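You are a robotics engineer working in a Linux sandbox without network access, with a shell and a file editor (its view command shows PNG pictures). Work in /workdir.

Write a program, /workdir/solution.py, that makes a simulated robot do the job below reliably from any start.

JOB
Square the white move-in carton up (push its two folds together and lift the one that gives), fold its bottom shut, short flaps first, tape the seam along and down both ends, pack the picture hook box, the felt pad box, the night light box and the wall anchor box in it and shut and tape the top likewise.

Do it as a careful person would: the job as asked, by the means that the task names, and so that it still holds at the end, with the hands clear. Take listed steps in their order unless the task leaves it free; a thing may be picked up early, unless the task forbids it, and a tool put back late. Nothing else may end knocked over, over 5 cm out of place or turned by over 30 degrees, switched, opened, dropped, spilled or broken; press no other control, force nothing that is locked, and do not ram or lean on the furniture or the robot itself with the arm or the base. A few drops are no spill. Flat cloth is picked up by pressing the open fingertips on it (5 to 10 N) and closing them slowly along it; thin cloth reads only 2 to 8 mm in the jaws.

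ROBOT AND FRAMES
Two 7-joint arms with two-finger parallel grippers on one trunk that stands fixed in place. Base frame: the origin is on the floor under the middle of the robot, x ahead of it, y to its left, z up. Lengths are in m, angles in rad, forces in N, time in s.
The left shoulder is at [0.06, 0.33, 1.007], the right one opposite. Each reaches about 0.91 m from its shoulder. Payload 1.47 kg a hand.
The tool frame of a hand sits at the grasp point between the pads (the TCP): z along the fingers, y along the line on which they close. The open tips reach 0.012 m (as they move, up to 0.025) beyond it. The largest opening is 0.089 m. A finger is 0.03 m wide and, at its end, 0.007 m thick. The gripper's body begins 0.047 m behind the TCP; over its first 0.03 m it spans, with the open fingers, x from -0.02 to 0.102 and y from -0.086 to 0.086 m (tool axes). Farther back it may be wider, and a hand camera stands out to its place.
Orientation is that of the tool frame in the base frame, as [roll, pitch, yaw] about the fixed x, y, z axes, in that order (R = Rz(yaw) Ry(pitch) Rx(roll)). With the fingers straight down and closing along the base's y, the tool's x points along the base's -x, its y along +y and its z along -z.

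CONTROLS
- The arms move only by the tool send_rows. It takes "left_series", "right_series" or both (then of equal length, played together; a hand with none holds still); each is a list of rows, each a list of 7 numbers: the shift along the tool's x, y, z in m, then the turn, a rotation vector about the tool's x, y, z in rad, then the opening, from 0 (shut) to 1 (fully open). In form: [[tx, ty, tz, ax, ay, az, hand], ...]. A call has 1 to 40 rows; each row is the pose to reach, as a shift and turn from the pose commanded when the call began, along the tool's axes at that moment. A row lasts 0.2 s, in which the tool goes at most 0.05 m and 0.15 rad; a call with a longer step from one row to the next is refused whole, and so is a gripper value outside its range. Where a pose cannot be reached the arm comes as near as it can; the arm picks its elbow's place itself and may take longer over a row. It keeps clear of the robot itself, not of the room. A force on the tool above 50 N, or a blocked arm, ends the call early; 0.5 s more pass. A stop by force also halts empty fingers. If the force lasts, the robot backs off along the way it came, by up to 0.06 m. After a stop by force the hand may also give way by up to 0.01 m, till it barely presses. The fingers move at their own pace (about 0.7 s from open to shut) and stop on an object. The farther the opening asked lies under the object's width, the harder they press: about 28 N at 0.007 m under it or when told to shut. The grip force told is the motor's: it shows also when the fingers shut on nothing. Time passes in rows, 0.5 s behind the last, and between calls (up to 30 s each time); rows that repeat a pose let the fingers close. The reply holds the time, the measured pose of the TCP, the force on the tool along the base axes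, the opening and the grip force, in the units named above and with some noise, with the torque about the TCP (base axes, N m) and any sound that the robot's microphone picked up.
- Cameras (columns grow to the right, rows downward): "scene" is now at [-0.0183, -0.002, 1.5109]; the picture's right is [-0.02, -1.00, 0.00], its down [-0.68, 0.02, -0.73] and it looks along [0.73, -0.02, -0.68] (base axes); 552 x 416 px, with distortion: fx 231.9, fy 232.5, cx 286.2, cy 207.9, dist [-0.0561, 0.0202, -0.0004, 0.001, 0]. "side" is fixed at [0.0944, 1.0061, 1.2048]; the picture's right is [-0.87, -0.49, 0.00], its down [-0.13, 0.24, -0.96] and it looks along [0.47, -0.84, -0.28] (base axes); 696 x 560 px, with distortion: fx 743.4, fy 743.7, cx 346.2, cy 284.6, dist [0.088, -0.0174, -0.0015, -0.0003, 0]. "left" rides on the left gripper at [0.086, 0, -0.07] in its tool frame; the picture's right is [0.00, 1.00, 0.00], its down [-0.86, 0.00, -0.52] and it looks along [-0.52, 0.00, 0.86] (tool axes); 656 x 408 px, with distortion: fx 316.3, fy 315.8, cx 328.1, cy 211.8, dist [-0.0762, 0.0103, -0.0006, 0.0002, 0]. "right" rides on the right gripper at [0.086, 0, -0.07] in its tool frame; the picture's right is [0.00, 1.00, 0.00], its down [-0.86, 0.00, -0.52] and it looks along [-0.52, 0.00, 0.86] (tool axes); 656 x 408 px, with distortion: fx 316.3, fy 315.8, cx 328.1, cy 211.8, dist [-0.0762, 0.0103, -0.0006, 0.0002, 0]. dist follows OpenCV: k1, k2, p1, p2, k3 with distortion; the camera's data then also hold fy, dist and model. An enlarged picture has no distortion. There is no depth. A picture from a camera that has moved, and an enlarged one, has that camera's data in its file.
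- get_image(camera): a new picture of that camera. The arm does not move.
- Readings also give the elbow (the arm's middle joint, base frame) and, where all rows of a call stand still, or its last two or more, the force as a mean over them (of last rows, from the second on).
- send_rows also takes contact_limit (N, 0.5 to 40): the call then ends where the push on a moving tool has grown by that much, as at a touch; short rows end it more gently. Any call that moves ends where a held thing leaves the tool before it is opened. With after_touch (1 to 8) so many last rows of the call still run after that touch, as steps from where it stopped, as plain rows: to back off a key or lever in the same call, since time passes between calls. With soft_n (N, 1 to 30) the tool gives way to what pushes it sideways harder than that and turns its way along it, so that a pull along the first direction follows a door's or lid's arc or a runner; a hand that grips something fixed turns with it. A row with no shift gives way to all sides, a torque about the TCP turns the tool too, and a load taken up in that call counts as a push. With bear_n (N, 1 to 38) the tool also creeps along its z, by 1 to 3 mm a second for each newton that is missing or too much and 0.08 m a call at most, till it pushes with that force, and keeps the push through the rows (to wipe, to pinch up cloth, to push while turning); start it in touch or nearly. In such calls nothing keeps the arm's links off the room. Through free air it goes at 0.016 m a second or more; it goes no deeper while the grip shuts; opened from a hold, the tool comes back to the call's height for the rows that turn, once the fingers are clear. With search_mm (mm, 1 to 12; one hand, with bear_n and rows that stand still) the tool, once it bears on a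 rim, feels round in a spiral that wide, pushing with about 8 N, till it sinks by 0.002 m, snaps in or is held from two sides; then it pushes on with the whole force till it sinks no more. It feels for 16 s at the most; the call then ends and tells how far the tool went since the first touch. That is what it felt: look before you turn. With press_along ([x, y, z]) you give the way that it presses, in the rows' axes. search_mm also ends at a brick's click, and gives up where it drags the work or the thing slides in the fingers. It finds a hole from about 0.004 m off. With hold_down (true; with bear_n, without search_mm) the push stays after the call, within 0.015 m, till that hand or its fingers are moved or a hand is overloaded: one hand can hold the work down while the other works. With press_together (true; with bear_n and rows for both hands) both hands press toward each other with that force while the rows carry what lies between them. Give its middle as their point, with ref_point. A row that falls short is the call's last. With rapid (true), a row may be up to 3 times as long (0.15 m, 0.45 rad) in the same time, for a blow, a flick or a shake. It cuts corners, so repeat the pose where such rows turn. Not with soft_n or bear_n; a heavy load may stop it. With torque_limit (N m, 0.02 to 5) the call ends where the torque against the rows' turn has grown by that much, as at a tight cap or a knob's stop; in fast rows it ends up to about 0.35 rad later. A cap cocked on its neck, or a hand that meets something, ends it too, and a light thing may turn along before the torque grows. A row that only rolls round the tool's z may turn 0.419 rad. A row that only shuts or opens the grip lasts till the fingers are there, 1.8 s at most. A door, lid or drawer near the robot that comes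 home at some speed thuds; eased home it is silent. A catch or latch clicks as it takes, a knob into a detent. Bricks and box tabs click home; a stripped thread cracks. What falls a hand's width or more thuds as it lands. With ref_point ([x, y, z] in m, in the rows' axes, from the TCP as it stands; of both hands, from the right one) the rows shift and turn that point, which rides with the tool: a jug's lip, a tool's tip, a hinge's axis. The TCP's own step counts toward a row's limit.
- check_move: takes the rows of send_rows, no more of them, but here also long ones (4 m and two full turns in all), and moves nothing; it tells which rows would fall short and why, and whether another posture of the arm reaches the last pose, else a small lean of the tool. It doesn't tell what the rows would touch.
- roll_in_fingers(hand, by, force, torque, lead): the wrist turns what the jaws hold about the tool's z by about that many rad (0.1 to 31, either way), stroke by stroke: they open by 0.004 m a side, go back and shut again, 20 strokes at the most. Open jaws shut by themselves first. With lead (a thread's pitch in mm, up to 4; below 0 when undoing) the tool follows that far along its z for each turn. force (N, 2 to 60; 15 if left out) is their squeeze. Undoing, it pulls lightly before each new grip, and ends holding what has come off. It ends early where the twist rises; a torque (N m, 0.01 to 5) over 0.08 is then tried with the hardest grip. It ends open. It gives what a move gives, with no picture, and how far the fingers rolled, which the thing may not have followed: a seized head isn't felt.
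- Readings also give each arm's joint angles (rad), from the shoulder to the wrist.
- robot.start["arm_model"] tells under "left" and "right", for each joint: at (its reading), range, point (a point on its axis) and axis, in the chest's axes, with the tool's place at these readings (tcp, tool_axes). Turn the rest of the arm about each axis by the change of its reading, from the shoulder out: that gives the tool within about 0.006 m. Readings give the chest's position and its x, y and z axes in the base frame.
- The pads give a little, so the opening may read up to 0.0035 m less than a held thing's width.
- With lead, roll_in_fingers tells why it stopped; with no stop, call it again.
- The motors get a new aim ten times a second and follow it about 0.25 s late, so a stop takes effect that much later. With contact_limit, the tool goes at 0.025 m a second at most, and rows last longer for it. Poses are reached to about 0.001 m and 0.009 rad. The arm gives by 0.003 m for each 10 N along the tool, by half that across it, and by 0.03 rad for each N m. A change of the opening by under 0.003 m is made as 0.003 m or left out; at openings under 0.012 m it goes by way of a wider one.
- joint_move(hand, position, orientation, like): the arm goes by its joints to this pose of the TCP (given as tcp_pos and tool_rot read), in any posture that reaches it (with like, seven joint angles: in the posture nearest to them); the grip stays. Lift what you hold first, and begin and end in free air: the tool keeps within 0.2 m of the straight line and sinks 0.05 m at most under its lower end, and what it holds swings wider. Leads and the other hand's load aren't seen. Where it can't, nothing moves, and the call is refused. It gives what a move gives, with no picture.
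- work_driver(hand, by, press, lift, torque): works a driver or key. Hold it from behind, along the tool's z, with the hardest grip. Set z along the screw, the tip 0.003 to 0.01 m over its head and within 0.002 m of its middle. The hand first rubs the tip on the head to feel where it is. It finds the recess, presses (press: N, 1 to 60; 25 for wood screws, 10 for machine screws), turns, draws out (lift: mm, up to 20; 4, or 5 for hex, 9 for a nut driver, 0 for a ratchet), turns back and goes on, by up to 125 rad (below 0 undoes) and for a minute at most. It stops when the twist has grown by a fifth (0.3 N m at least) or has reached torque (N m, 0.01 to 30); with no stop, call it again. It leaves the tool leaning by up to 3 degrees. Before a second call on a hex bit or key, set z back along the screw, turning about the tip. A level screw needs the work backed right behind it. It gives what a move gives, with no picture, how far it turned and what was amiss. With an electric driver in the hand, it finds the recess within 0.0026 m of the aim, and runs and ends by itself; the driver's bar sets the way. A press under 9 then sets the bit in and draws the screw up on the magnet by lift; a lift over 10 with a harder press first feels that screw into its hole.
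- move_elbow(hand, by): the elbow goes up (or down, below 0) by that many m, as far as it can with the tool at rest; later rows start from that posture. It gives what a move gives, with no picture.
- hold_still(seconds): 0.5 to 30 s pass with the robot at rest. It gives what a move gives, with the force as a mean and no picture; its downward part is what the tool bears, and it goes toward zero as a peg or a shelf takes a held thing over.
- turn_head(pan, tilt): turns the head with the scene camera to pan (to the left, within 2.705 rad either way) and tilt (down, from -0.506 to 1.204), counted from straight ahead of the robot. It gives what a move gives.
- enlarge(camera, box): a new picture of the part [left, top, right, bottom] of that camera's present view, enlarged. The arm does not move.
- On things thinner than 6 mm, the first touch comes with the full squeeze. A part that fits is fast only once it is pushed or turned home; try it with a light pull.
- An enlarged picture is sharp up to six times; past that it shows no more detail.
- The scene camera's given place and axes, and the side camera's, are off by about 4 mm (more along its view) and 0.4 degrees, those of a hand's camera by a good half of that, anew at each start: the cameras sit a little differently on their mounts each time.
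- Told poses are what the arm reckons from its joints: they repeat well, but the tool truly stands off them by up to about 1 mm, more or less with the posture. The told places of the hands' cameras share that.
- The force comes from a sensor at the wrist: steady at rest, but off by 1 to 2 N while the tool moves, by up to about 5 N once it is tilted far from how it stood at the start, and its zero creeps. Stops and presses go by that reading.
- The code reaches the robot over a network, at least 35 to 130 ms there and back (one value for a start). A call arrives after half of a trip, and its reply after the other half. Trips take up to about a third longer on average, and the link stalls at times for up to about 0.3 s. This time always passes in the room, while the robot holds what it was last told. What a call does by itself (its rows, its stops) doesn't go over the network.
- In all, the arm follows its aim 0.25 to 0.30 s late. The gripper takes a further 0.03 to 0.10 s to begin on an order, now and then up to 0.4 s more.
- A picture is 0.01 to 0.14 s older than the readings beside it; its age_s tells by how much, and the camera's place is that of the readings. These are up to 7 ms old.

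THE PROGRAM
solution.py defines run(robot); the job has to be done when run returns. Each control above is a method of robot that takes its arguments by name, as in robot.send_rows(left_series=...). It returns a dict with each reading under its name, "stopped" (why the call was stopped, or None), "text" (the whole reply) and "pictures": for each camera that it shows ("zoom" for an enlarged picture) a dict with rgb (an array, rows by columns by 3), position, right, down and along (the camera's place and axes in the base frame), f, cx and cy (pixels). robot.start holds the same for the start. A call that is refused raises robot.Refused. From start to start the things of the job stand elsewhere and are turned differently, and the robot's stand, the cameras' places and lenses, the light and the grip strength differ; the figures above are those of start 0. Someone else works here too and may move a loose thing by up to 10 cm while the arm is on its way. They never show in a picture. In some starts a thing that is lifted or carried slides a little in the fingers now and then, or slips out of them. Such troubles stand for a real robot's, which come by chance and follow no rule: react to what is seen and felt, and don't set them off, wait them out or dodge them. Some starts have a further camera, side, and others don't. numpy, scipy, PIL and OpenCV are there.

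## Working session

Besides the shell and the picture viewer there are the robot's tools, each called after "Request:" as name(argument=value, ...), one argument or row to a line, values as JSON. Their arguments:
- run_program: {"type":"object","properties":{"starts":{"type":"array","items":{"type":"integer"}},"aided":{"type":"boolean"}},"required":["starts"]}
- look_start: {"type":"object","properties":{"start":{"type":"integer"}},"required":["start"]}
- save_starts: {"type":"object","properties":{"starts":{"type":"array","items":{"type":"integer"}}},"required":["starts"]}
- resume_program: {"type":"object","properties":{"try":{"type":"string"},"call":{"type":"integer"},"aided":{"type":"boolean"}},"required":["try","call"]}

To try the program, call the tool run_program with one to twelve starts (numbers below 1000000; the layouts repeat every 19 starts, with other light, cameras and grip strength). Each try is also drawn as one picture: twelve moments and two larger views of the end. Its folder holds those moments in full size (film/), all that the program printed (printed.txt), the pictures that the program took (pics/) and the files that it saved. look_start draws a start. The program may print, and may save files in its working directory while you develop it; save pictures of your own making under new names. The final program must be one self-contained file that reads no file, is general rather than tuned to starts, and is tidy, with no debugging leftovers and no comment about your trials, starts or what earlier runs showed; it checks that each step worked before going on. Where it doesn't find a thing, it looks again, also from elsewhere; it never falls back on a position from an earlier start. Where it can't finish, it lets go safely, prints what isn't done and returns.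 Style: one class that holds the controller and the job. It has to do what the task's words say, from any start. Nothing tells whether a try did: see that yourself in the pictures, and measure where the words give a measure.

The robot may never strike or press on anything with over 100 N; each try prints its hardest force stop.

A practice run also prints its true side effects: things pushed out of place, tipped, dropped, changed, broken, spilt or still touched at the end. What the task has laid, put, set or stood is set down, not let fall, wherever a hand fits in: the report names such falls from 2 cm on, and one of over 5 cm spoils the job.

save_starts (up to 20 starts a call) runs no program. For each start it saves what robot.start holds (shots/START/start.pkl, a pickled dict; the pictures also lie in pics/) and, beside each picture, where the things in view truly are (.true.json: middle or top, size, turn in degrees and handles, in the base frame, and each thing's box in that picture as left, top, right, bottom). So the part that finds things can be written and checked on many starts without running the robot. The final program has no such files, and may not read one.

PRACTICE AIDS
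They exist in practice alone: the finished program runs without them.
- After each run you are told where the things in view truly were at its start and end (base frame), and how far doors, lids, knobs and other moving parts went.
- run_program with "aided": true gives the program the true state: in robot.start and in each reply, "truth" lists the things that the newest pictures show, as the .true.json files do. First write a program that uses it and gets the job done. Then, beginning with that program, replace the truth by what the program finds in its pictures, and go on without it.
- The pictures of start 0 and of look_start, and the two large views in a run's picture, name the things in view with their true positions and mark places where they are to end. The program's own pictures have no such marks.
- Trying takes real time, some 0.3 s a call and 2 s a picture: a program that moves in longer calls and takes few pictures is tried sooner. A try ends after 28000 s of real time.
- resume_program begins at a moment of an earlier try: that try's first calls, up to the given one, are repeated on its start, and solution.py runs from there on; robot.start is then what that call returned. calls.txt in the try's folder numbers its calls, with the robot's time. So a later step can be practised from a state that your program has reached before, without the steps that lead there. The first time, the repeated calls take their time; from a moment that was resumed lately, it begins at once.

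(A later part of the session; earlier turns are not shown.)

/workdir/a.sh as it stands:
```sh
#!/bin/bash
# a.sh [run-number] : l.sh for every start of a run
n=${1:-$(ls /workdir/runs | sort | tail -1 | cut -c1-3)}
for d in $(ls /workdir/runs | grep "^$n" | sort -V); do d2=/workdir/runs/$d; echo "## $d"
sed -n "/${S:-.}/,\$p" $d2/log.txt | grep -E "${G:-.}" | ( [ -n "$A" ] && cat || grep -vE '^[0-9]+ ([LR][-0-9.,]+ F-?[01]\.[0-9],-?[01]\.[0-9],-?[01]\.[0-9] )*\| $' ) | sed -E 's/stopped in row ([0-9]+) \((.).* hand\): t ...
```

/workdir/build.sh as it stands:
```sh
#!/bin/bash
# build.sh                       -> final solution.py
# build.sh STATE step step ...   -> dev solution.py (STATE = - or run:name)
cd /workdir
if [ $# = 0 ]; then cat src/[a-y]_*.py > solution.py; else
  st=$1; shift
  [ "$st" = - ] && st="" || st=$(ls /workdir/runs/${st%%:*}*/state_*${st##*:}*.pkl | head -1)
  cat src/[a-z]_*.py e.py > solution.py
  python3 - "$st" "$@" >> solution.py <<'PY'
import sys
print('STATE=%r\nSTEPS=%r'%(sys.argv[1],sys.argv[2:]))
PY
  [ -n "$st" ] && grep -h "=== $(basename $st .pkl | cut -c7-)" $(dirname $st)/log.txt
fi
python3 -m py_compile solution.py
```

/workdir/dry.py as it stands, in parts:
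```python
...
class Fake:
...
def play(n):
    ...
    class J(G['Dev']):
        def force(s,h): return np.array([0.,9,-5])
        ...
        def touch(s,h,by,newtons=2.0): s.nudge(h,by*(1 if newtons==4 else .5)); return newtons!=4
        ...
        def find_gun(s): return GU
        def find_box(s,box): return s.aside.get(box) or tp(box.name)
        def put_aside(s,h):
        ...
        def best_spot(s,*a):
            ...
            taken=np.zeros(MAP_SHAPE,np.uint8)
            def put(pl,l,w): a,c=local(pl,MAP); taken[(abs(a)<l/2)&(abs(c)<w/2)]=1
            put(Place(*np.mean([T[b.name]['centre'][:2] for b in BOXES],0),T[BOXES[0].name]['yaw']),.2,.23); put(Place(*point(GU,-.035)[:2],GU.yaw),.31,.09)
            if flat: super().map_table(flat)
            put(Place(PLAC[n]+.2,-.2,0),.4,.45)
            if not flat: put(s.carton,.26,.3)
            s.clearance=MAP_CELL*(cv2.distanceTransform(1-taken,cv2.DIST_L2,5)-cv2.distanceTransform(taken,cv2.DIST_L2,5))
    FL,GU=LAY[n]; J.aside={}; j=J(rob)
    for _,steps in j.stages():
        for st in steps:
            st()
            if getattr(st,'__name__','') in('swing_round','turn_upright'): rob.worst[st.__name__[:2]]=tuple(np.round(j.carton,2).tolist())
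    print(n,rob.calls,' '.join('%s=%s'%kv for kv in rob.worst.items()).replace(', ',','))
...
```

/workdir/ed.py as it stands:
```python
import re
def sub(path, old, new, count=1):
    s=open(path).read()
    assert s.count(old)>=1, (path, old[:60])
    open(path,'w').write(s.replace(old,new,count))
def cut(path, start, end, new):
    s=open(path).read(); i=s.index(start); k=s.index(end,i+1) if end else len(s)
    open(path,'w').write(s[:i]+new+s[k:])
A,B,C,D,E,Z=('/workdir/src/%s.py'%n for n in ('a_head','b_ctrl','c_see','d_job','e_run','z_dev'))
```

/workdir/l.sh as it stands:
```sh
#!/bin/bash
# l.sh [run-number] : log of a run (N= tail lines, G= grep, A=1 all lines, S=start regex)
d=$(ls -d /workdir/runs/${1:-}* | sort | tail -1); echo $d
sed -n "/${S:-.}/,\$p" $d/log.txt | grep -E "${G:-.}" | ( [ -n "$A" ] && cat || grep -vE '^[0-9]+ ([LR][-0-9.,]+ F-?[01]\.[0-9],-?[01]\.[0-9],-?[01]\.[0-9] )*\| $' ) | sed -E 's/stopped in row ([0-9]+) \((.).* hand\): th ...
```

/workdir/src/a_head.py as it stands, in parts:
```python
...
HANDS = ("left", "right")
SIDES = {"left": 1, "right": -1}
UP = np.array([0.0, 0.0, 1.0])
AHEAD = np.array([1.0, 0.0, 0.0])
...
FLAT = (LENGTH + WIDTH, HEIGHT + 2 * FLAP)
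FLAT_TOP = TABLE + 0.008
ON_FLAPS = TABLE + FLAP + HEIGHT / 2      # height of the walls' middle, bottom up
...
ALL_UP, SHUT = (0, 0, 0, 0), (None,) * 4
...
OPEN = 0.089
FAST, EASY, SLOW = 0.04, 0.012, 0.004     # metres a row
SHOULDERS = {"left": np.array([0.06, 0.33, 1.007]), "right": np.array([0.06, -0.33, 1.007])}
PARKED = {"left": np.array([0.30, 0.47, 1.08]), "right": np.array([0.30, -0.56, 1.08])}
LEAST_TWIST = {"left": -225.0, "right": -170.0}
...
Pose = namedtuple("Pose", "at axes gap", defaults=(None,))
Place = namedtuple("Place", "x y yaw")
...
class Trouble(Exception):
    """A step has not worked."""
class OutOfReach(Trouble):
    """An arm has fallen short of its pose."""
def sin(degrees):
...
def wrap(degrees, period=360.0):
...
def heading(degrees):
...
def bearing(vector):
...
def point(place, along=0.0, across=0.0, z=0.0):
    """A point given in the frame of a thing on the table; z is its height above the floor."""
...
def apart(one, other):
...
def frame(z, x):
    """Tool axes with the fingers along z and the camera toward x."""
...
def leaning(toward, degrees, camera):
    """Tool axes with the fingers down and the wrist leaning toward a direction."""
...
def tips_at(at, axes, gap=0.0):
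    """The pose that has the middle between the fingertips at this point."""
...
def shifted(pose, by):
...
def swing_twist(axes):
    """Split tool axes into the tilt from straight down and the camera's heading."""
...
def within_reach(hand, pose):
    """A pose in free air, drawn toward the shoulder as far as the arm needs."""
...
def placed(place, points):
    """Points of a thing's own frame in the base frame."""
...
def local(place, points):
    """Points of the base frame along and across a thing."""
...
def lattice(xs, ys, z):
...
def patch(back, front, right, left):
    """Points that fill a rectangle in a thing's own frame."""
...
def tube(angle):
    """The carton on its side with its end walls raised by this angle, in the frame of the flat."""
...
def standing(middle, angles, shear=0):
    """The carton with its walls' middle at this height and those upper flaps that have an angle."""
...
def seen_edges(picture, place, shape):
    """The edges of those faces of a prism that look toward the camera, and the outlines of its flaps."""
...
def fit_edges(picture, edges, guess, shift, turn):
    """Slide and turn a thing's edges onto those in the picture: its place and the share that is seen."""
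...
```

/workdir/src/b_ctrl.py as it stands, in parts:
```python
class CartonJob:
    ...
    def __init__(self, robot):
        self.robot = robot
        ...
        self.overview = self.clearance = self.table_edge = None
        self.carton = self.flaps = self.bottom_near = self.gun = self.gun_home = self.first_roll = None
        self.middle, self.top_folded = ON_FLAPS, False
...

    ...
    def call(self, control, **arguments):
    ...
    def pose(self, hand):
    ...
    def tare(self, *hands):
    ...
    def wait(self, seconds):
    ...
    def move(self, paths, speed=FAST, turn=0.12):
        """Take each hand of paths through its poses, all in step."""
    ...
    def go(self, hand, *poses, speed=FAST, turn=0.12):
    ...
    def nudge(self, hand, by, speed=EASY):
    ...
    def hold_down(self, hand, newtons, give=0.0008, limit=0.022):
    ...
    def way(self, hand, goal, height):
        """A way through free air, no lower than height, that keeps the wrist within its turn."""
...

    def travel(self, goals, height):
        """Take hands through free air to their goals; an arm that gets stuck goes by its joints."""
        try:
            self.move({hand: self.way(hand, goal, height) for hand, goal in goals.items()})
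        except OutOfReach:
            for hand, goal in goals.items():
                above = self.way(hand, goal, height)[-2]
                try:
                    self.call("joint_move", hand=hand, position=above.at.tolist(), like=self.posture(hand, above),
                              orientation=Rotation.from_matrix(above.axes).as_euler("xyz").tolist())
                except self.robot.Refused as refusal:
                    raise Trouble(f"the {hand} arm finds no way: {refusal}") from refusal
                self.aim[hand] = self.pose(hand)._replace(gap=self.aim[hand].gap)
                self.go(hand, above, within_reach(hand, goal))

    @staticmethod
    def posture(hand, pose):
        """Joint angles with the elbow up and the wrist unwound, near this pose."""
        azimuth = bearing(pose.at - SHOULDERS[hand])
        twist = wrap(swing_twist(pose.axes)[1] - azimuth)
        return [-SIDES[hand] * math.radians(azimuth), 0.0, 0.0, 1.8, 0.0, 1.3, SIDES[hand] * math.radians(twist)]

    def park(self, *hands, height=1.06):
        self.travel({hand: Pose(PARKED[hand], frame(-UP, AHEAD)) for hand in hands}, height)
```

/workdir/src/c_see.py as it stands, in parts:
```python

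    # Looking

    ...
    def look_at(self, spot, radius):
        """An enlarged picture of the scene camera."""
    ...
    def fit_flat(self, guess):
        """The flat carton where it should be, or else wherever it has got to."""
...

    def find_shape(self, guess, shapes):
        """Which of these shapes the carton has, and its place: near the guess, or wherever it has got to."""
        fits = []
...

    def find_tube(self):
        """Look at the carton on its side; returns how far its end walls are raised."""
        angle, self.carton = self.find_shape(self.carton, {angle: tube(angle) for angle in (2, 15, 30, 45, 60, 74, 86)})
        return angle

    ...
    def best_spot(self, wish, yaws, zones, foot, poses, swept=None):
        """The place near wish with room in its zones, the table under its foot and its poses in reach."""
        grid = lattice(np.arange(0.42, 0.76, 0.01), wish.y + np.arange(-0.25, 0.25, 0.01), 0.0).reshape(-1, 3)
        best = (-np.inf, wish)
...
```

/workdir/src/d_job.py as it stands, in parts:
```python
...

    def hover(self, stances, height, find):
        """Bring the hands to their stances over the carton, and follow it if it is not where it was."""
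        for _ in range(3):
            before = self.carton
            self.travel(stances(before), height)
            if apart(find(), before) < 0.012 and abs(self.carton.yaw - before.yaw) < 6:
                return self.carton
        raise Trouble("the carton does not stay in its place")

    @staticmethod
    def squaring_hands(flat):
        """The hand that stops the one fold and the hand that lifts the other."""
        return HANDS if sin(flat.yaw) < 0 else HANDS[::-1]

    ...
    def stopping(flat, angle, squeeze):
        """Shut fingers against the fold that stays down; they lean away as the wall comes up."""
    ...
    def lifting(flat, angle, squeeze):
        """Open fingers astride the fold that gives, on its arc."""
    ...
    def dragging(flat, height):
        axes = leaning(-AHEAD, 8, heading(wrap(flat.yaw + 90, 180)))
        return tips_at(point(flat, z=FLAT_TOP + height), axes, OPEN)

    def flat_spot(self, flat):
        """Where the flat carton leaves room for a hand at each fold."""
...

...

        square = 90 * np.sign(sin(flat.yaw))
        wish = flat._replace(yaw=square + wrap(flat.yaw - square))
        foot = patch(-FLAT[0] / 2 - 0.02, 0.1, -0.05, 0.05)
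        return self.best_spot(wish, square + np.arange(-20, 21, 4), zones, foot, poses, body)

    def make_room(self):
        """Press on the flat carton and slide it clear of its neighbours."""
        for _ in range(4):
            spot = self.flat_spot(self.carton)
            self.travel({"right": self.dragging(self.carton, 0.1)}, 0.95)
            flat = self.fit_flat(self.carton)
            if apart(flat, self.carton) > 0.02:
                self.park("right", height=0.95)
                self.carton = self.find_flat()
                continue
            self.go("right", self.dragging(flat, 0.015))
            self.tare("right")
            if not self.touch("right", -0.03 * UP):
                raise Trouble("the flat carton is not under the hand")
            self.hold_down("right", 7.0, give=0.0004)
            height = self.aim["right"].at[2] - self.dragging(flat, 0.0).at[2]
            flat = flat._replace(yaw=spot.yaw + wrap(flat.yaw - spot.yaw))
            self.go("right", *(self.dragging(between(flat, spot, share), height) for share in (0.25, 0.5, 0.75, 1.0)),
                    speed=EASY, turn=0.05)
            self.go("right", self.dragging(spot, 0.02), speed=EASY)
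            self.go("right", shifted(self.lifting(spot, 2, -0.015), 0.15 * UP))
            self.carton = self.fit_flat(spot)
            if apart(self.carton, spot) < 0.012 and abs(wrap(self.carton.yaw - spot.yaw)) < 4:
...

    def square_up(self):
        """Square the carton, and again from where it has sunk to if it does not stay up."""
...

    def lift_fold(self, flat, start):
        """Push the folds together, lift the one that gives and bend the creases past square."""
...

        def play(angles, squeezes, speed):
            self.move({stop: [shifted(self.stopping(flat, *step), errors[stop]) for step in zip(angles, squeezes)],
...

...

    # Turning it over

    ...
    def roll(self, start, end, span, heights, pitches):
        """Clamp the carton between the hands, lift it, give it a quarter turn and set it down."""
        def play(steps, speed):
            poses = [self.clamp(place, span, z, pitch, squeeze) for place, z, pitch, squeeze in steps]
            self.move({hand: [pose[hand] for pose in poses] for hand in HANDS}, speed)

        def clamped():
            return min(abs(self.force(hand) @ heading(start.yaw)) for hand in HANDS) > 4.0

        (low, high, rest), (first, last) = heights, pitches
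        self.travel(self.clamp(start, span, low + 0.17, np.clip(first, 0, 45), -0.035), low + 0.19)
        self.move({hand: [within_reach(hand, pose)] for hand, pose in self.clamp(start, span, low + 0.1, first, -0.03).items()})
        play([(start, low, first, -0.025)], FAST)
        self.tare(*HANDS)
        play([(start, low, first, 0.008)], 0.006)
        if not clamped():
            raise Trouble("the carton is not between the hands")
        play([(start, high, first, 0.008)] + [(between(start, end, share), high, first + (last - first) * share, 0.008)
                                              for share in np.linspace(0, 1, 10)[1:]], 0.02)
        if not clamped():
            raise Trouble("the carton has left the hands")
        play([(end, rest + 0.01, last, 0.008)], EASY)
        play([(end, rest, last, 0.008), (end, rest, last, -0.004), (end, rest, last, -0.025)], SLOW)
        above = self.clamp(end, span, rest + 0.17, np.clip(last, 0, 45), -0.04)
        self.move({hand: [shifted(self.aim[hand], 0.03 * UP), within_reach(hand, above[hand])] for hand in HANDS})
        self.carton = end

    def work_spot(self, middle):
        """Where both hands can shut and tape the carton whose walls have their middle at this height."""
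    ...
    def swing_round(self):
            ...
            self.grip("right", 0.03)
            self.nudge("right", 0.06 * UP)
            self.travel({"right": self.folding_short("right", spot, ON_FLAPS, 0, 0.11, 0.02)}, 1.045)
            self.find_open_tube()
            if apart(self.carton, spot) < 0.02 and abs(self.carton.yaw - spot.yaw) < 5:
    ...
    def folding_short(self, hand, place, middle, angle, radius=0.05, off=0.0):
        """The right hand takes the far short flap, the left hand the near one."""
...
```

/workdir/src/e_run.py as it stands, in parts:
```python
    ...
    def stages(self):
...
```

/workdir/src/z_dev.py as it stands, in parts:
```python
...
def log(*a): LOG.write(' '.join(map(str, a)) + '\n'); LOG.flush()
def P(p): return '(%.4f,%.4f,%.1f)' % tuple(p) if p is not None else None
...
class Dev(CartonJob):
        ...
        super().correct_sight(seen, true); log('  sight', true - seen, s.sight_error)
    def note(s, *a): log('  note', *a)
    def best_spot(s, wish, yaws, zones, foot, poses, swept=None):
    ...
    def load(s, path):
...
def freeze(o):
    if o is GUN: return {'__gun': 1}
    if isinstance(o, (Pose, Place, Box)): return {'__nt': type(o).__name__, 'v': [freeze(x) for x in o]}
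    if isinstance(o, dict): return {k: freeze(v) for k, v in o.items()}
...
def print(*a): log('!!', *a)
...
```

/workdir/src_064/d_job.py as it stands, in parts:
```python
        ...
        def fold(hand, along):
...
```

```bash
cd /workdir && python3 - <<'E'
import pickle
for n in range(19):
    s=pickle.load(open('shots/%d/start.pkl'%n,'rb')); p=s['pictures'].get('side')
    print(n,[round(float(x),2) for x in p['position']] if p else None,end='; ')
E
python3 - <<'E'
from ed import *
# squaring
sub(D,"""        axes = leaning(-AHEAD, 8, heading(wrap(flat.yaw + 90, 180)))
        return tips_at(point(flat, z=FLAT_TOP + height), axes, OPEN)""","""        camera = heading(wrap(flat.yaw + 90, 180))
        return tips_at(point(flat, z=FLAT_TOP + height), leaning(-camera, 8, camera), OPEN)""")
cut(D,"        def play(angles, squeezes, speed):","    # Turning it over",'''        def play(steps, speed):
            """Steps are the lifter's angle, the stop's angle and the squeeze; returns the push on the fold."""
            self.move({stop: [shifted(self.stopping(flat, at, squeeze), errors[stop]) for _, at, squeeze in steps],
                       lifter: [shifted(self.lifting(flat, at, squeeze), errors[lifter]) for at, _, squeeze in steps]}, speed)
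            return -self.force(lifter) @ way

        angle = max(start, 30)
        play([(start, start, squeeze) for squeeze in (-0.014, 0.0, 0.007)], SLOW)
        push = play([(at, at, 0.007) for at in np.linspace(start, angle, 15)], EASY)
        while start == 2:       # It rises as one plate, under a growing push, until its creases give.
            angle += 5
            before, push = push, play([(angle, min(angle, 45), 0.007)], EASY)
            if push < before + 0.8:
                break
            if push > 32 or angle > 55:
                play([(at, min(at, 45), 0.007) for at in np.linspace(angle, 2, 15)] + [(2, 2, -0.014)], EASY)
                raise Trouble("the fold does not give")
        play([(at, at, np.interp(at, [angle, angle + 15], [0.007, 0.0])) for at in np.linspace(angle, 103, 18)], EASY)
        self.move({stop: [within_reach(stop, shifted(self.aim[stop], (UP - way) * 0.04 * step)) for step in range(1, 7)],
                   lifter: [self.lifting(flat, at, 0.0) for at in (106, 111, 118, 125, 132, overbend)]}, EASY)
        self.wait(5)
        self.go(lifter, *(self.lifting(flat, at, 0.0) for at in range(133, 92, -8)),
                shifted(self.lifting(flat, 88, -0.01), 0.04 * UP), speed=EASY)
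        self.nudge(lifter, 0.06 * UP + 0.12 * way, FAST)

''')
sub(D,"def lift_fold(self, flat, start):","def lift_fold(self, flat, start, overbend=141):")
sub(C,"(2, 15, 30, 45, 60, 74, 86)","(2, 15, 30, 45, 60, 72, 82, 90, 98, 106)")
# parking
sub(A,'PARKED = {"left": np.array([0.30, 0.47, 1.08]), "right": np.array([0.30, -0.56, 1.08])}','PARKED = {"left": np.array([0.38, 0.64, 1.08]), "right": np.array([0.38, -0.64, 1.08])}')
cut(B,"    def travel(self","    # Looking" if False else None,'''    def travel(self, goals, height):
        """Take hands through free air to their goals; an arm that gets stuck goes by its joints."""
        try:
            self.move({hand: self.way(hand, goal, height) for hand, goal in goals.items()})
        except OutOfReach:
            for hand, goal in goals.items():
                self.swing(hand, self.way(hand, goal, height)[-2])
                self.go(hand, *self.way(hand, goal, height)[-2:])

    def swing(self, hand, pose):
        """Go to a pose by the joints, into the posture with the elbow up and the wrist unwound."""
        azimuth = bearing(pose.at - SHOULDERS[hand])
        twist = wrap(swing_twist(pose.axes)[1] - azimuth)
        like = [-SIDES[hand] * math.radians(azimuth), 0.1, 0.0, 1.7, 0.0, 1.4, SIDES[hand] * math.radians(twist)]
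        try:
            self.call("joint_move", hand=hand, position=pose.at.tolist(), like=like,
                      orientation=Rotation.from_matrix(pose.axes).as_euler("xyz").tolist())
        except self.robot.Refused as refusal:
            raise OutOfReach(f"the {hand} arm finds no way: {refusal}") from refusal
        self.aim[hand] = self.pose(hand)._replace(gap=self.aim[hand].gap)

    def park(self, *hands, height=1.06):
        """Take hands out of the view, and undo the twist that the arms gather on their ways."""
        goals = {hand: Pose(PARKED[hand], frame(-UP, AHEAD)) for hand in hands
                 if np.linalg.norm(self.aim[hand].at - PARKED[hand]) > 0.01}
        if goals:
            self.travel(goals, height)
        for hand, goal in goals.items():
            if max(abs(self.reply[f"{hand}_joint angles"][joint]) for joint in (2, 4)) > 0.35:
                with contextlib.suppress(OutOfReach):
                    self.swing(hand, goal)
''')
# hover
cut(D,"    def hover(self","    @staticmethod\n    def squaring_hands",'''    def hover(self, stances, height, find):
        """Look at the carton, bring the hands to their stances over it and see that it is still there."""
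        before = None
        for _ in range(4):
            self.park(*HANDS, height=height)
            find()
            self.travel(stances(self.carton), height)
            if self.stays_put() or (before and apart(before, self.carton) < 0.004):
                return self.carton
            before = self.carton
        raise Trouble("the carton does not stay in its place")

''')
cut(C,"    def find_shape(self","    def find_box",'''    def look_at_shape(self, place, shape, margin):
        corners = placed(place, np.vstack(seen_edges(self.overview, place, shape)))
        return self.look_at((corners.min(0) + corners.max(0)) / 2, 0.24 + margin)

    def find_shape(self, shapes):
        """Which of these shapes the carton has, and its place: near the last, or wherever it has got to."""
        fits, guess = [], self.carton
        for shift, turn, handicap in ((0.02, 8, 0.0), (0.12, 24, 0.08)):
            picture = self.look_at_shape(guess, list(shapes.values())[len(shapes) // 2], shift)
            for name, shape in shapes.items():
                place, seen = fit_edges(picture, seen_edges(picture, guess, shape), guess, shift, turn)
                fits.append((seen - handicap, name, place))
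            seen, name, place = max(fits, key=lambda fit: fit[0])
            if seen > 0.8:
                break
        if seen < 0.58:
            raise Trouble("the carton does not stand as it should")
        self.carton, self.shape = place, shapes[name]
        return name

    def stays_put(self):
        """Whether the carton, which the hands may hide in part, is still where it was last found."""
        picture = self.look_at_shape(self.carton, self.shape, 0.08)
        place, seen = fit_edges(picture, seen_edges(picture, self.carton, self.shape), self.carton, 0.11, 0)
        return seen > 0.4 and apart(place, self.carton) < 0.006

    def find_tube(self):
        """Look at the carton on its side; returns how far its end walls are raised."""
        return self.find_shape({angle: tube(angle) for angle in (2, 15, 30, 45, 60, 72, 82, 90, 98, 106)})

    def find_carton(self, middle, *flaps, shears=(0,)):
        """Look where the standing carton is now; its upper flaps stand at one of these sets of angles."""
        self.flaps, _ = self.find_shape({(angles, shear): standing(middle, angles, shear) for angles in flaps for shear in shears})
        return self.carton

    def find_open_tube(self):
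        return self.find_carton(ON_FLAPS, ALL_UP, shears=range(-12, 13, 4))

''')
sub(B,"self.carton = self.flaps =","self.carton = self.shape = self.flaps =")
sub(D,"""            self.nudge("right", 0.06 * UP)
            self.travel({"right": self.folding_short("right", spot, ON_FLAPS, 0, 0.11, 0.02)}, 1.045)
""","""            self.nudge("right", 0.06 * UP)
            self.park("right")
""")
sub(Z,"    def note(s","""    def find_shape(s, shapes):
        name = super().find_shape(shapes); t = s.cur.get('C'); lw = s.T.get('C left wall', {}).get('now', 90); err = ''
        if t and t.get('tilt', 0) > 80 and 'centre' in t:
            yaw = wrap(t['yaw'], 180); up = t['centre'][2] < 0.83; off = heading(t['yaw'] + (-lw if up else lw)) * 0.075
            c = np.array(t['centre']) + off; a, b = local(Place(c[0], c[1], yaw), point(s.carton)); err = 'ERR %.0f,%.0f,%.1f' % (a * 1000, b * 1000, wrap(s.carton.yaw - yaw, 180))
        log('  found', name, P(s.carton), 'lw=%d' % lw, err); return name
    def stays_put(s):
        r = super().stays_put()
        if not r: log('  note MOVED?')
        return r
    def note(s""")
sub(Z,"if isinstance(o, (Pose, Place, Box))","if isinstance(o, (Pose, Place, Box, Shape))")
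E
./build.sh - '0:5!'
```

```text
0 [0.09, 1.01, 1.2]; 1 [0.07, -0.83, 1.18]; 2 [0.25, 1.02, 1.36]; 3 [0.29, -0.97, 1.2]; 4 [0.12, 0.95, 1.31]; 5 [0.0, -0.71, 1.17]; 6 [-0.03, 1.05, 1.38]; 7 [0.05, -0.74, 1.23]; 8 [-0.01, -0.67, 1.16]; 9 [0.47, 0.05, 1.76]; 10 [-0.04, -0.82, 1.15]; 11 [-0.02, 0.8, 1.23]; 12 [-0.03, 0.88, 1.23]; 13 [0.16, 0.52, 1.18]; 14 [0.2, -0.9, 1.14]; 15 [0.19, -0.91, 1.15]; 16 [0.1, -0.65, 1.32]; 17 [-0.0, -0.7, 1.25]; 18 [0.17, -0.81, 1.24]; 
```

Request:
run_program(
  starts=[1,3,4],
  aided=true,
)

```text
start 1: the program ran to its end; ended at 198 s after 85 calls; force stops 0; side effects: none; picture: runs/070_start1/film.png
truly, at the start (base frame, m): picture hook box middle [0.652, 0.213, 0.766], turned -79.0 degrees; white move-in carton inside top [0.545, -0.23, 0.818], turned -90.0 degrees; felt pad box middle [0.674, 0.099, 0.763], turned -79.0 degrees; night light box middle [0.75, 0.233, 0.768], turned -79.0 degrees; wall anchor box middle [0.772, 0.119, 0.765], turned -79.0 degrees; white move-in carton left bottom flap middle [0.505, -0.195, 0.748], turned to 0.0 degrees (shut 90.0, open 0.0); white move-in carton front bottom flap middle [0.501, -0.23, 0.742], turned to 0.0 degrees (shut 90.0, open 0.0); white move-in carton left wall middle [0.59, -0.195, 0.748], turned to 2.0 degrees (shut 90.0, open 0.0); white move-in carton back bottom flap middle [0.501, -0.38, 0.751], turned to 0.0 degrees (shut 90.0, open 0.0); white move-in carton right bottom flap middle [0.505, -0.415, 0.744], turned to -0.0 degrees (shut 90.0, open 0.0); white move-in carton back wall middle [0.59, -0.38, 0.751], turned to 178.0 degrees (shut 90.0, open 0.0); white move-in carton left top flap middle [0.675, -0.195, 0.748], turned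 to 0.0 degrees (shut 90.0, open 0.0); white move-in carton front top flap middle [0.679, -0.23, 0.742], turned to 0.0 degrees (shut 90.0, open 0.0); white move-in carton right wall middle [0.59, -0.415, 0.744], turned to 2.0 degrees (shut 90.0, open 0.0); white move-in carton back top flap middle [0.679, -0.38, 0.751], turned to 0.0 degrees (shut 90.0, open 0.0); white move-in carton right top flap middle [0.675, -0.415, 0.744], turned to -0.0 degrees (shut 90.0, open 0.0)
truly, at the end (base frame, m): white move-in carton middle [0.568, -0.238, 0.866], turned -3.0 degrees; picture hook box middle [0.652, 0.213, 0.766], turned -79.0 degrees; white move-in carton inside top [0.572, -0.161, 0.911], turned -3.0 degrees; felt pad box middle [0.674, 0.099, 0.763], turned -79.0 degrees; night light box middle [0.75, 0.233, 0.768], turned -79.0 degrees; wall anchor box middle [0.772, 0.119, 0.765], turned -79.0 degrees; white move-in carton left bottom flap middle [0.496, -0.159, 0.932], turned to 60.9 degrees (shut 90.0, open 0.0); white move-in carton right bottom flap middle [0.654, -0.163, 0.933], turned to 59.4 degrees (shut 90.0, open 0.0); white move-in carton left wall middle [0.463, -0.156, 0.866], turned to 87.4 degrees (shut 90.0, open 0.0); white move-in carton back bottom flap middle [0.582, -0.084, 0.955], turned to -1.5 degrees (shut 90.0, open 0.0); white move-in carton front bottom flap middle [0.568, -0.238, 0.955], turned to -0.1 degrees (shut 90.0, open 0.0); white move-in carton right wall middle [0.687, -0.166, 0.866], turned to 87.4 degrees (shut 90.0, open 0.0); white move-in carton back wall middle [0.582, -0.085, 0.866], turned to 92.6 degrees (shut 90.0, open 0.0); white move-in carton left top flap middle [0.463, -0.156, 0.782], turned to 0.0 degrees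 (shut 90.0, open 0.0); white move-in carton right top flap middle [0.687, -0.166, 0.782], turned to -0.0 degrees (shut 90.0, open 0.0); carton leaflet middle [0.9, -0.23, 0.873], turned -90.0 degrees
truly, parts that move: white move-in carton left bottom flap turns from 90 (shut) to 0 (open) degrees: 0 at the start, 0 to 104.2 on the way, 60.9 at the end; white move-in carton front bottom flap turns from 90 (shut) to 0 (open) degrees: 0 at the start, -0.1 to 0.8 on the way, -0.1 at the end; white move-in carton left wall turns from 90 (shut) to 0 (open) degrees: 2 at the start, 2 to 135 on the way, 87.4 at the end; white move-in carton back bottom flap turns from 90 (shut) to 0 (open) degrees: 0 at the start, -1.5 to 0.1 on the way, -1.5 at the end; white move-in carton right bottom flap turns from 90 (shut) to 0 (open) degrees: -0 at the start, -0 to 101.9 on the way, 59.4 at the end; white move-in carton back wall turns from 90 (shut) to 0 (open) degrees: 178 at the start, 45 to 178 on the way, 92.6 at the end; white move-in carton left top flap turns from 90 (shut) to 0 (open) degrees: 0 at the start, 0 to 0 on the way, 0 at the end; white move-in carton front top flap turns from 90 (shut) to 0 (open) degrees: 0 at the start, 0 to 0.9 on the way, 0.8 at the end

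start 3: the program ran to its end; ended at 191 s after 85 calls; force stops 0; side effects: none; picture: runs/070_start3/film.png
truly, at the start (base frame, m): white move-in carton middle [0.597, -0.313, 0.742], turned -79.0 degrees; picture hook box middle [0.651, 0.128, 0.766], turned -91.0 degrees; white move-in carton inside top [0.553, -0.321, 0.818], turned -79.0 degrees; felt pad box middle [0.649, 0.012, 0.763], turned -91.0 degrees; night light box middle [0.751, 0.126, 0.768], turned -91.0 degrees; wall anchor box middle [0.749, 0.01, 0.765], turned -91.0 degrees; white move-in carton front bottom flap middle [0.509, -0.33, 0.742], turned to 0.0 degrees (shut 90.0, open 0.0); white move-in carton back bottom flap middle [0.538, -0.477, 0.751], turned to 0.0 degrees (shut 90.0, open 0.0); white move-in carton left bottom flap middle [0.507, -0.295, 0.748], turned to 0.0 degrees (shut 90.0, open 0.0); white move-in carton right bottom flap middle [0.548, -0.511, 0.744], turned to -0.0 degrees (shut 90.0, open 0.0); white move-in carton back wall middle [0.625, -0.46, 0.751], turned to 178.0 degrees (shut 90.0, open 0.0); white move-in carton left wall middle [0.59, -0.279, 0.748], turned to 2.0 degrees (shut 90.0, open 0.0); white move-in carton right wall middle [0.632, -0.495, 0.744], turned to 2.0 degrees (shut 90.0, open 0.0); white move-in carton left top flap middle [0.673, -0.263, 0.748], turned to 0.0 degrees (shut 90.0, open 0.0); white move-in carton front top flap middle [0.684, -0.296, 0.742], turned to 0.0 degrees (shut 90.0, open 0.0); white move-in carton back top flap middle [0.712, -0.443, 0.751], turned to 0.0 degrees (shut 90.0, open 0.0)
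truly, at the end (base frame, m): white move-in carton middle [0.57, -0.273, 0.866], turned -7.0 degrees; picture hook box middle [0.651, 0.128, 0.766], turned -91.0 degrees; white move-in carton inside top [0.58, -0.197, 0.911], turned -7.0 degrees; felt pad box middle [0.649, 0.012, 0.763], turned -91.0 degrees; night light box middle [0.751, 0.126, 0.768], turned -91.0 degrees; wall anchor box middle [0.749, 0.01, 0.765], turned -91.0 degrees; white move-in carton left bottom flap middle [0.504, -0.189, 0.933], turned to 59.1 degrees (shut 90.0, open 0.0); white move-in carton right bottom flap middle [0.66, -0.206, 0.931], turned to 62.3 degrees (shut 90.0, open 0.0); white move-in carton right wall middle [0.694, -0.212, 0.866], turned to 87.4 degrees (shut 90.0, open 0.0); white move-in carton left wall middle [0.472, -0.183, 0.866], turned to 87.4 degrees (shut 90.0, open 0.0); white move-in carton front bottom flap middle [0.57, -0.274, 0.955], turned to -1.5 degrees (shut 90.0, open 0.0); white move-in carton back bottom flap middle [0.596, -0.121, 0.955], turned to -1.5 degrees (shut 90.0, open 0.0); white move-in carton back wall middle [0.596, -0.122, 0.866], turned to 92.6 degrees (shut 90.0, open 0.0); white move-in carton right top flap middle [0.694, -0.212, 0.782], turned to -0.0 degrees (shut 90.0, open 0.0); white move-in carton left top flap middle [0.472, -0.183, 0.782], turned to 0.0 degrees (shut 90.0, open 0.0); white move-in carton front top flap middle [0.57, -0.273, 0.778], turned to 0.5 degrees (shut 90.0, open 0.0)
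truly, parts that move: white move-in carton front bottom flap turns from 90 (shut) to 0 (open) degrees: 0 at the start, -1.5 to 0 on the way, -1.5 at the end; white move-in carton back bottom flap turns from 90 (shut) to 0 (open) degrees: 0 at the start, -1.5 to 0 on the way, -1.5 at the end; white move-in carton left bottom flap turns from 90 (shut) to 0 (open) degrees: 0 at the start, 0 to 101.3 on the way, 59.1 at the end; white move-in carton right bottom flap turns from 90 (shut) to 0 (open) degrees: -0 at the start, -0 to 106.8 on the way, 62.3 at the end; white move-in carton back wall turns from 90 (shut) to 0 (open) degrees: 178 at the start, 45 to 178 on the way, 92.6 at the end; white move-in carton left wall turns from 90 (shut) to 0 (open) degrees: 2 at the start, 2 to 135 on the way, 87.4 at the end; white move-in carton right wall turns from 90 (shut) to 0 (open) degrees: 2 at the start, 2 to 135 on the way, 87.4 at the end; white move-in carton left top flap turns from 90 (shut) to 0 (open) degrees: 0 at the start, 0 to 0 on the way, 0 at the end

start 4: the program ran to its end; ended at 81 s after 59 calls; force stops 0; side effects: none; picture: runs/070_start4/film.png
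truly, at the start (base frame, m): white move-in carton middle [0.628, -0.256, 0.742], turned -120.0 degrees; picture hook box middle [0.729, 0.182, 0.766], turned 109.0 degrees; white move-in carton inside top [0.59, -0.234, 0.818], turned -120.0 degrees; felt pad box middle [0.691, 0.292, 0.763], turned 109.0 degrees; night light box middle [0.635, 0.149, 0.768], turned 109.0 degrees; wall anchor box middle [0.596, 0.258, 0.765], turned 109.0 degrees; white move-in carton back bottom flap middle [0.476, -0.342, 0.751], turned to 0.0 degrees (shut 90.0, open 0.0); white move-in carton front bottom flap middle [0.552, -0.212, 0.742], turned to 0.0 degrees (shut 90.0, open 0.0); white move-in carton left bottom flap middle [0.573, -0.183, 0.748], turned to 0.0 degrees (shut 90.0, open 0.0); white move-in carton right bottom flap middle [0.462, -0.374, 0.744], turned to -0.0 degrees (shut 90.0, open 0.0); white move-in carton back wall middle [0.553, -0.386, 0.751], turned to 178.0 degrees (shut 90.0, open 0.0); white move-in carton left wall middle [0.646, -0.226, 0.748], turned to 2.0 degrees (shut 90.0, open 0.0); white move-in carton back top flap middle [0.63, -0.431, 0.751], turned to 0.0 degrees (shut 90.0, open 0.0)
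truly, at the end (base frame, m): white move-in carton middle [0.59, -0.211, 0.742], turned -116.0 degrees; picture hook box middle [0.729, 0.182, 0.766], turned 109.0 degrees; white move-in carton inside top [0.55, -0.191, 0.818], turned -116.0 degrees; felt pad box middle [0.691, 0.292, 0.763], turned 109.0 degrees; night light box middle [0.635, 0.149, 0.768], turned 109.0 degrees; wall anchor box middle [0.596, 0.258, 0.765], turned 109.0 degrees; white move-in carton back wall middle [0.525, -0.346, 0.751], turned to 178.0 degrees (shut 90.0, open 0.0); white move-in carton right bottom flap middle [0.433, -0.34, 0.744], turned to -0.0 degrees (shut 90.0, open 0.0); white move-in carton back top flap middle [0.604, -0.385, 0.751], turned to 0.0 degrees (shut 90.0, open 0.0); white move-in carton back bottom flap middle [0.445, -0.307, 0.751], turned to 0.0 degrees (shut 90.0, open 0.0); red tape gun middle [0.617, -0.576, 0.769], turned -14.0 degrees; white move-in carton front top flap middle [0.67, -0.25, 0.742], turned to 0.0 degrees (shut 90.0, open 0.0); white move-in carton front bottom flap middle [0.51, -0.172, 0.742], turned to 0.0 degrees (shut 90.0, open 0.0); white move-in carton left wall middle [0.606, -0.179, 0.748], turned to 2.0 degrees (shut 90.0, open 0.0); white move-in carton left top flap middle [0.682, -0.217, 0.748], turned to 0.0 degrees (shut 90.0, open 0.0); white move-in carton left bottom flap middle [0.529, -0.142, 0.748], turned to 0.0 degrees (shut 90.0, open 0.0)
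truly, parts that move: white move-in carton back bottom flap turns from 90 (shut) to 0 (open) degrees: 0 at the start, 0 to 0 on the way, 0 at the end; white move-in carton front bottom flap turns from 90 (shut) to 0 (open) degrees: 0 at the start, 0 to 0 on the way, 0 at the end; white move-in carton left bottom flap turns from 90 (shut) to 0 (open) degrees: 0 at the start, 0 to 0 on the way, 0 at the end; white move-in carton right bottom flap turns from 90 (shut) to 0 (open) degrees: -0 at the start, -0 to -0 on the way, -0 at the end; white move-in carton back wall turns from 90 (shut) to 0 (open) degrees: 178 at the start, 178 to 178 on the way, 178 at the end; white move-in carton left wall turns from 90 (shut) to 0 (open) degrees: 2 at the start, 2 to 2 on the way, 2 at the end; white move-in carton back top flap turns from 90 (shut) to 0 (open) degrees: 0 at the start, 0 to 0 on the way, 0 at the end; white move-in carton front top flap turns from 90 (shut) to 0 (open) degrees: 0 at the start, 0 to 0 on the way, 0 at the end
```

```bash
cd /workdir && G='===|!!|where|File|note|found|lw=|JOINT' W=170 ./a.sh
```

```text
## 070_start1
=== s00 call 0 t=0 carton None L-0.4,0.1,-0.2,1.7,0.0,1.3,2.5 R1.4,-0.5,-0.8,2.2,-0.4,1.4,-2.4
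3 R0.380,-0.640,1.080 F0.2,-0.1,-0.3 JOINTMOVE | 
8 R0.538,-0.309,0.980 F-0.1,0.0,-0.1 | lw=2
=== s01 call 14 t=19 carton (0.5919,-0.3048,-90.0) L-0.5,-0.1,-0.3,1.8,-0.0,1.4,-0.7 R-0.7,-0.1,-0.0,1.8,-0.0,1.4,-0.8
  found 2 (0.5904,-0.3053,-89.6) lw=2 
37 L0.576,-0.099,0.766 F0.8,-9.1,-2.4 R0.556,-0.439,0.855 F0.0,7.0,-2.3 w0.0512 | C=0.589,-0.223,0.742/-94/0 lw=33
38 L0.575,-0.076,0.798 F0.3,-4.2,3.0 R0.564,-0.290,0.905 F-0.1,1.9,-4.9 | C=0.586,-0.224,0.742/-93/0 lw=103
39 L0.583,0.106,0.983 F0.4,-0.7,1.5 R0.566,-0.236,0.874 F0.6,-0.9,-2.8 | C=0.585,-0.224,0.742/-92/0 lw=130
40 L0.585,0.162,1.038 F0.3,-0.8,1.3 R0.570,-0.226,0.864 F6.6,6.7,-24.5 w0.0532 | C=0.589,-0.221,0.742/-92/0 lw=135
42 R0.565,-0.242,0.877 F-0.4,-0.5,-0.6 LEFT-TOOL r | C=0.585,-0.226,0.742/-92/0 fbf=1 lw=128
43 R0.560,-0.331,0.956 F0.3,-0.4,0.3 | lw=92
  found 90 (0.5840,-0.2927,-91.8) lw=91 
=== s02 call 46 t=84 carton (0.5840,-0.2927,-91.8) L-1.1,0.6,1.3,1.8,0.4,1.1,-0.0 R-0.7,0.2,0.3,1.7,0.3,1.4,-0.4
  found 90 (0.5820,-0.2937,-91.7) lw=91 
51 L0.591,-0.081,0.834 F1.1,-13.4,-3.3 R0.569,-0.354,0.824 F0.5,12.0,0.2 | C=0.588,-0.219,0.742/-93/0 lw=90
=== s03 call 56 t=119 carton (0.5700,-0.1600,-80.0) L-0.7,-0.1,-0.1,1.8,-0.0,1.4,-0.8 R-0.5,0.3,0.4,1.4,0.3,1.5,1.2
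  found ((0, 0, 0, 0), -4) (0.5740,-0.1560,-83.1) lw=89 ERR -3,6,-3.1
62 R0.500,-0.165,0.991 F0.3,-0.3,0.2 w0.0036 | C=0.500,-0.172,0.867/-83/90 fbf=0 lw=89
63 R0.568,-0.235,0.991 F0.5,-0.3,0.2 w0.0036 | C=0.573,-0.236,0.867/-2/90 ftf=0 lw=83
67 R0.380,-0.640,1.080 F0.3,-0.3,0.0 JOINTMOVE | 
  found ((0, 0, 0, 0), 8) (0.5860,-0.1575,-2.0) lw=82 ERR 1,6,0.0
=== s04 call 68 t=148 carton (0.5860,-0.1575,-2.0) L-0.7,-0.1,-0.1,1.8,-0.0,1.4,-0.8 R-0.8,-0.1,0.0,1.8,-0.0,1.4,-0.8
  found ((0, 0, 0, 0), 8) (0.5860,-0.1575,-2.2) lw=82 ERR 1,6,-0.2
75 R0.643,-0.161,0.932 F0.0,0.8,-4.1 | C=0.579,-0.238,0.866/-3/90 kbf=-2 ktf=1 lw=87 rbf=101
81 L0.522,-0.151,0.932 F0.3,0.8,-3.3 | C=0.572,-0.238,0.866/-3/90 lbf=104 lw=88 rbf=59
83 L0.472,-0.149,1.000 F0.1,-0.2,0.5 R0.704,-0.164,0.930 F0.0,0.2,0.1 | C=0.568,-0.238,0.866/-3/90 lbf=61 lw=87
=== end call 85 t=198 carton (0.5860,-0.1575,-2.2) L0.3,0.3,0.8,1.6,-0.5,1.0,-2.0 R-0.0,0.5,0.4,1.2,-0.2,1.2,0.4
## 070_start3
=== s00 call 0 t=0 carton None L0.4,0.1,0.2,1.7,-0.0,1.4,-2.5 R-1.2,-0.4,0.9,2.1,0.3,1.3,2.7
3 L0.380,0.640,1.080 F-0.4,0.1,0.1 JOINTMOVE | 
8 R0.572,-0.392,0.979 F0.0,0.1,0.1 | lw=2
=== s01 call 14 t=18 carton (0.6119,-0.3890,-78.6) L-0.7,-0.1,-0.1,1.8,-0.0,1.4,-0.8 R-0.9,-0.1,0.2,1.8,0.0,1.4,-0.8
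  found 2 (0.6114,-0.3870,-79.3) lw=2 
37 L0.557,-0.179,0.765 F2.7,-11.5,-5.7 R0.621,-0.522,0.847 F-1.4,8.8,-2.2 w0.0520 | C=0.598,-0.297,0.742/-80/0 lw=29
38 L0.557,-0.179,0.765 F3.1,-11.8,-6.3 R0.620,-0.515,0.858 F-1.7,9.4,-3.4 w0.0520 | lw=34
39 L0.549,-0.158,0.798 F-1.0,-1.3,1.5 R0.593,-0.366,0.908 F0.5,1.3,-7.6 | C=0.599,-0.298,0.746/-79/2 lw=108
40 L0.512,0.022,0.982 F-1.0,0.9,-0.4 R0.581,-0.314,0.873 F0.1,-1.2,-2.6 | C=0.599,-0.298,0.742/-79/0 lw=132
41 L0.501,0.076,1.037 F-0.9,0.7,-0.7 R0.581,-0.307,0.866 F7.5,8.5,-28.4 w0.0531 | C=0.601,-0.296,0.742/-79/0 lw=135
43 R0.582,-0.324,0.880 F0.0,0.5,-0.2 LEFT-TOOL r | C=0.600,-0.300,0.742/-80/0 lw=128
44 R0.599,-0.407,0.956 F-0.1,0.2,0.3 | C=0.601,-0.300,0.742/-80/0 lw=92
  found 90 (0.6130,-0.3706,-80.4) lw=91 
=== s02 call 46 t=84 carton (0.6130,-0.3706,-80.4) L-1.3,0.9,1.8,2.3,-0.3,0.6,0.7 R-0.7,0.7,0.4,1.0,0.0,1.7,-0.3
  found 90 (0.6135,-0.3706,-80.4) lw=91 
51 L0.582,-0.162,0.833 F2.9,-12.9,-2.7 R0.610,-0.435,0.825 F-2.2,12.8,0.1 | C=0.602,-0.299,0.742/-82/0 lw=90
52 L0.572,-0.063,0.916 F1.0,-13.6,0.2 R0.599,-0.335,0.914 F-1.6,13.8,-0.3 | C=0.506,-0.205,0.900/-85/90 lw=88
=== s03 call 56 t=114 carton (0.5800,-0.2000,-85.0) L-1.0,-0.1,0.2,1.8,0.0,1.4,-0.8 R-0.6,0.3,0.4,1.5,0.3,1.5,1.2
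  found ((0, 0, 0, 0), 0) (0.5815,-0.2000,-85.7) lw=88 ERR 1,3,-2.7
63 R0.572,-0.275,0.991 F-0.1,-0.1,-0.6 w0.0035 | C=0.572,-0.275,0.867/-6/90 lw=83
67 R0.380,-0.640,1.081 F-0.1,-0.5,-0.5 JOINTMOVE | 
  found ((0, 0, 0, 0), 8) (0.5885,-0.2020,-7.4) lw=82 ERR -2,-0,-1.4
=== s04 call 68 t=142 carton (0.5885,-0.2020,-7.4) L-1.0,-0.1,0.2,1.8,0.0,1.4,-0.8 R-0.7,-0.1,-0.0,1.8,-0.0,1.4,-0.8
  found ((0, 0, 0, 0), 8) (0.5885,-0.2020,-7.4) lw=82 ERR -2,-0,-1.4
75 R0.650,-0.214,0.931 F-1.0,0.8,-5.2 | C=0.578,-0.277,0.867/-6/90 kbf=-2 lw=87 rbf=106
=== end call 85 t=191 carton (0.5885,-0.2020,-7.4) L0.2,0.5,1.0,1.5,-0.7,1.1,-1.9 R-0.1,0.5,0.4,1.3,-0.1,1.1,0.4
## 070_start4
=== s00 call 0 t=0 carton None L-0.6,0.1,-0.1,1.8,0.0,1.3,2.5 R1.4,-0.6,-0.8,2.1,-0.4,1.5,-2.4
3 R0.380,-0.640,1.080 F0.3,0.0,-0.4 JOINTMOVE | 
8 R0.547,-0.314,0.981 F-0.2,0.1,0.2 | lw=2
=== s01 call 14 t=19 carton (0.5928,-0.3194,-120.2) L-0.6,-0.1,-0.1,1.8,-0.0,1.4,-0.8 R-0.7,-0.1,-0.1,1.8,0.0,1.4,-0.8
  found 2 (0.5943,-0.3164,-119.9) lw=2 
File "solution.py", line 923, in make_room <run_path>.Trouble: the flat carton does not slide clear
=== fail call 58 t=80 carton (0.5594,-0.2764,-114.4) L-0.6,-0.1,-0.1,1.8,-0.0,1.4,-0.8 R-2.6,0.1,2.1,2.2,0.3,1.0,-0.6
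```

```bash
cd /workdir && python3 - <<'E'
from ed import *
cut(D,"        square = 90 * np.sign(sin(flat.yaw))","    def square_up",'''        foot = patch(-FLAT[0] / 2 - 0.02, 0.1, -0.05, 0.05)
        return self.best_spot(flat, [flat.yaw], zones, foot, poses, body)

    def make_room(self):
        """Press on the flat carton and slide it clear of its neighbours."""
        for _ in range(5):
            spot = self.flat_spot(self.carton)
            if apart(self.carton, spot) < 0.012:
                return
            self.travel({"right": self.dragging(self.carton, 0.1)}, 0.95)
            flat = self.fit_flat(self.carton)
            if apart(flat, self.carton) < 0.02:
                self.go("right", self.dragging(flat, 0.015))
                self.tare("right")
                if not self.touch("right", -0.03 * UP):
                    raise Trouble("the flat carton is not under the hand")
                self.hold_down("right", 7.0, give=0.0004)
                self.nudge("right", point(spot) - point(flat))
                self.nudge("right", 0.02 * UP)
                flat = flat._replace(x=spot.x, y=spot.y)
            self.park("right", height=0.95)
            self.carton = self.fit_flat(flat)
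        raise Trouble("the flat carton does not slide clear")

''')
sub(D,"def lift_fold(self, flat, start, overbend=141):","def lift_fold(self, flat, start):")
sub(D,"(106, 111, 118, 125, 132, overbend)","(106, 111, 118, 125, 131, 135)")
sub(D,"""        self.wait(5)
        self.go(lifter, *(self.lifting(flat, at, 0.0) for at in range(133, 92, -8)),""","""        self.wait(12)
        self.go(lifter, *(self.lifting(flat, at, 0.0) for at in range(128, 95, -8)),""")
sub(C,"""        grid = lattice(np.arange(0.42, 0.76, 0.01), wish.y""","""        grid = lattice(wish.x % 0.01 + np.arange(0.42, 0.76, 0.01), wish.y""")
E
./build.sh - '0:' && cat > /tmp/d2.py <<'E'
s=open('/workdir/dry.py').read().replace("    for _,steps in j.stages():","    for _,steps in j.stages()[:1]:")
exec(s)
E
V=1 python3 /tmp/d2.py 2>&1 | grep -v -i gimbal | uniq | tr '\n' ' ' | sed -E 's/ +/ /g; s/(\] [0-9]+ [0-9]+ )/\1\n/g' | cut -c1-250; python3 -c "
import pickle
print([tuple(round(float(v),2) for v in a) for a,b in pickle.load(open('/workdir/lay.pkl','rb')).values()])"
```

```text
 [ 0.68 -0.27 -90. ] room 0.031 foot 0.136 [ 36 83 107 112 32 259] 0 36 
[ 0.59 -0.28 -90. ] room 0.021 foot 0.146 [108 163 194 201 107 174] 1 35 
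[ 0.68 -0.23 -96. ] room 0.030 foot 0.167 [ 31 125 112 109 20 242] 2 27 
[ 0.61 -0.35 -79. ] room 0.017 foot 0.061 [ 93 73 154 174 100 256] 3 35 
[ 0.53 -0.22 -120. ] room 0.075 foot 0.028 [ 54 140 241 259 29 80] 4 35 
[ 0.64 -0.22 -87. ] room 0.029 foot 0.069 [108 124 141 146 104 221] 5 26 
[ 0.64 -0.18 -107. ] room 0.059 foot 0.148 [ 40 233 162 149 19 192] 6 26 
[ 0.61 -0.23 -96. ] room 0.017 foot 0.157 [ 87 186 176 175 78 178] 7 35 
[ 0.68 -0.22 -90. ] room 0.023 foot 0.124 [ 59 99 106 108 52 253] 8 36 
[ 0.51 -0.29 -100. ] room 0.006 foot 0.036 [129 245 241 239 124 77] 9 35 
[ 0.57 -0.32 -106. ] room 0.046 foot 0.057 [ 33 232 224 223 23 130] 10 35 
[ 0.44 -0.36 -90. ] room 0.000 foot -0.004 [168 247 198 178 176 84] 11 35 
[ 0.59 -0.31 -90. ] room 0.023 foot 0.126 [ 91 150 192 202 91 183] 12 35 
[ 0.54 -0.3 -91. ] room 0.015 foot 0.038 [137 207 242 251 138 128] 13 35 
[ 0.55 -0.3 -68. ] room 0.016 foot 0.026 [192 102 201 226 204 233] 14 35 
[ 0.54 -0.23 90. ] room -0.001 foot -0.005 [228 175 31 4 109 71] 15 34 
[ 0.64 -0.15 -79. ] room 0.059 foot 0.033 [174 105 122 126 170 241] 16 26 
[ 0.57 -0.21 -69. ] room 0.020 foot 0.040 [236 118 187 204 244 212] 17 35 
[ 0.66 -0.24 -83. ] room -0.006 foot 0.073 [102 85 120 128 100 252] 18 35 
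[(0.69, -0.3, -90.0), (0.59, -0.3, -90.0), (0.68, -0.23, -96.0), (0.61, -0.39, -79.0), (0.59, -0.32, -120.0), (0.64, -0.22, -87.0), (0.65, -0.18, -107.0), (0.62, -0.25, -96.0), (0.69, -0.26, -90.0), (0.63, -0.31, -100.0), (0.63, -0.35, -106.0), (0.59, -0.36, -90.0), (0.59, -0.36, -90.0), (0.6, -0.26, -91.0), (0.62, -0.29, -68.0), (0.71, -0.27, 90.0), (0.64, -0.15, -79.0), (0.58, -0.24, -69.0), (0.68, -0.25, -83.0)]
```

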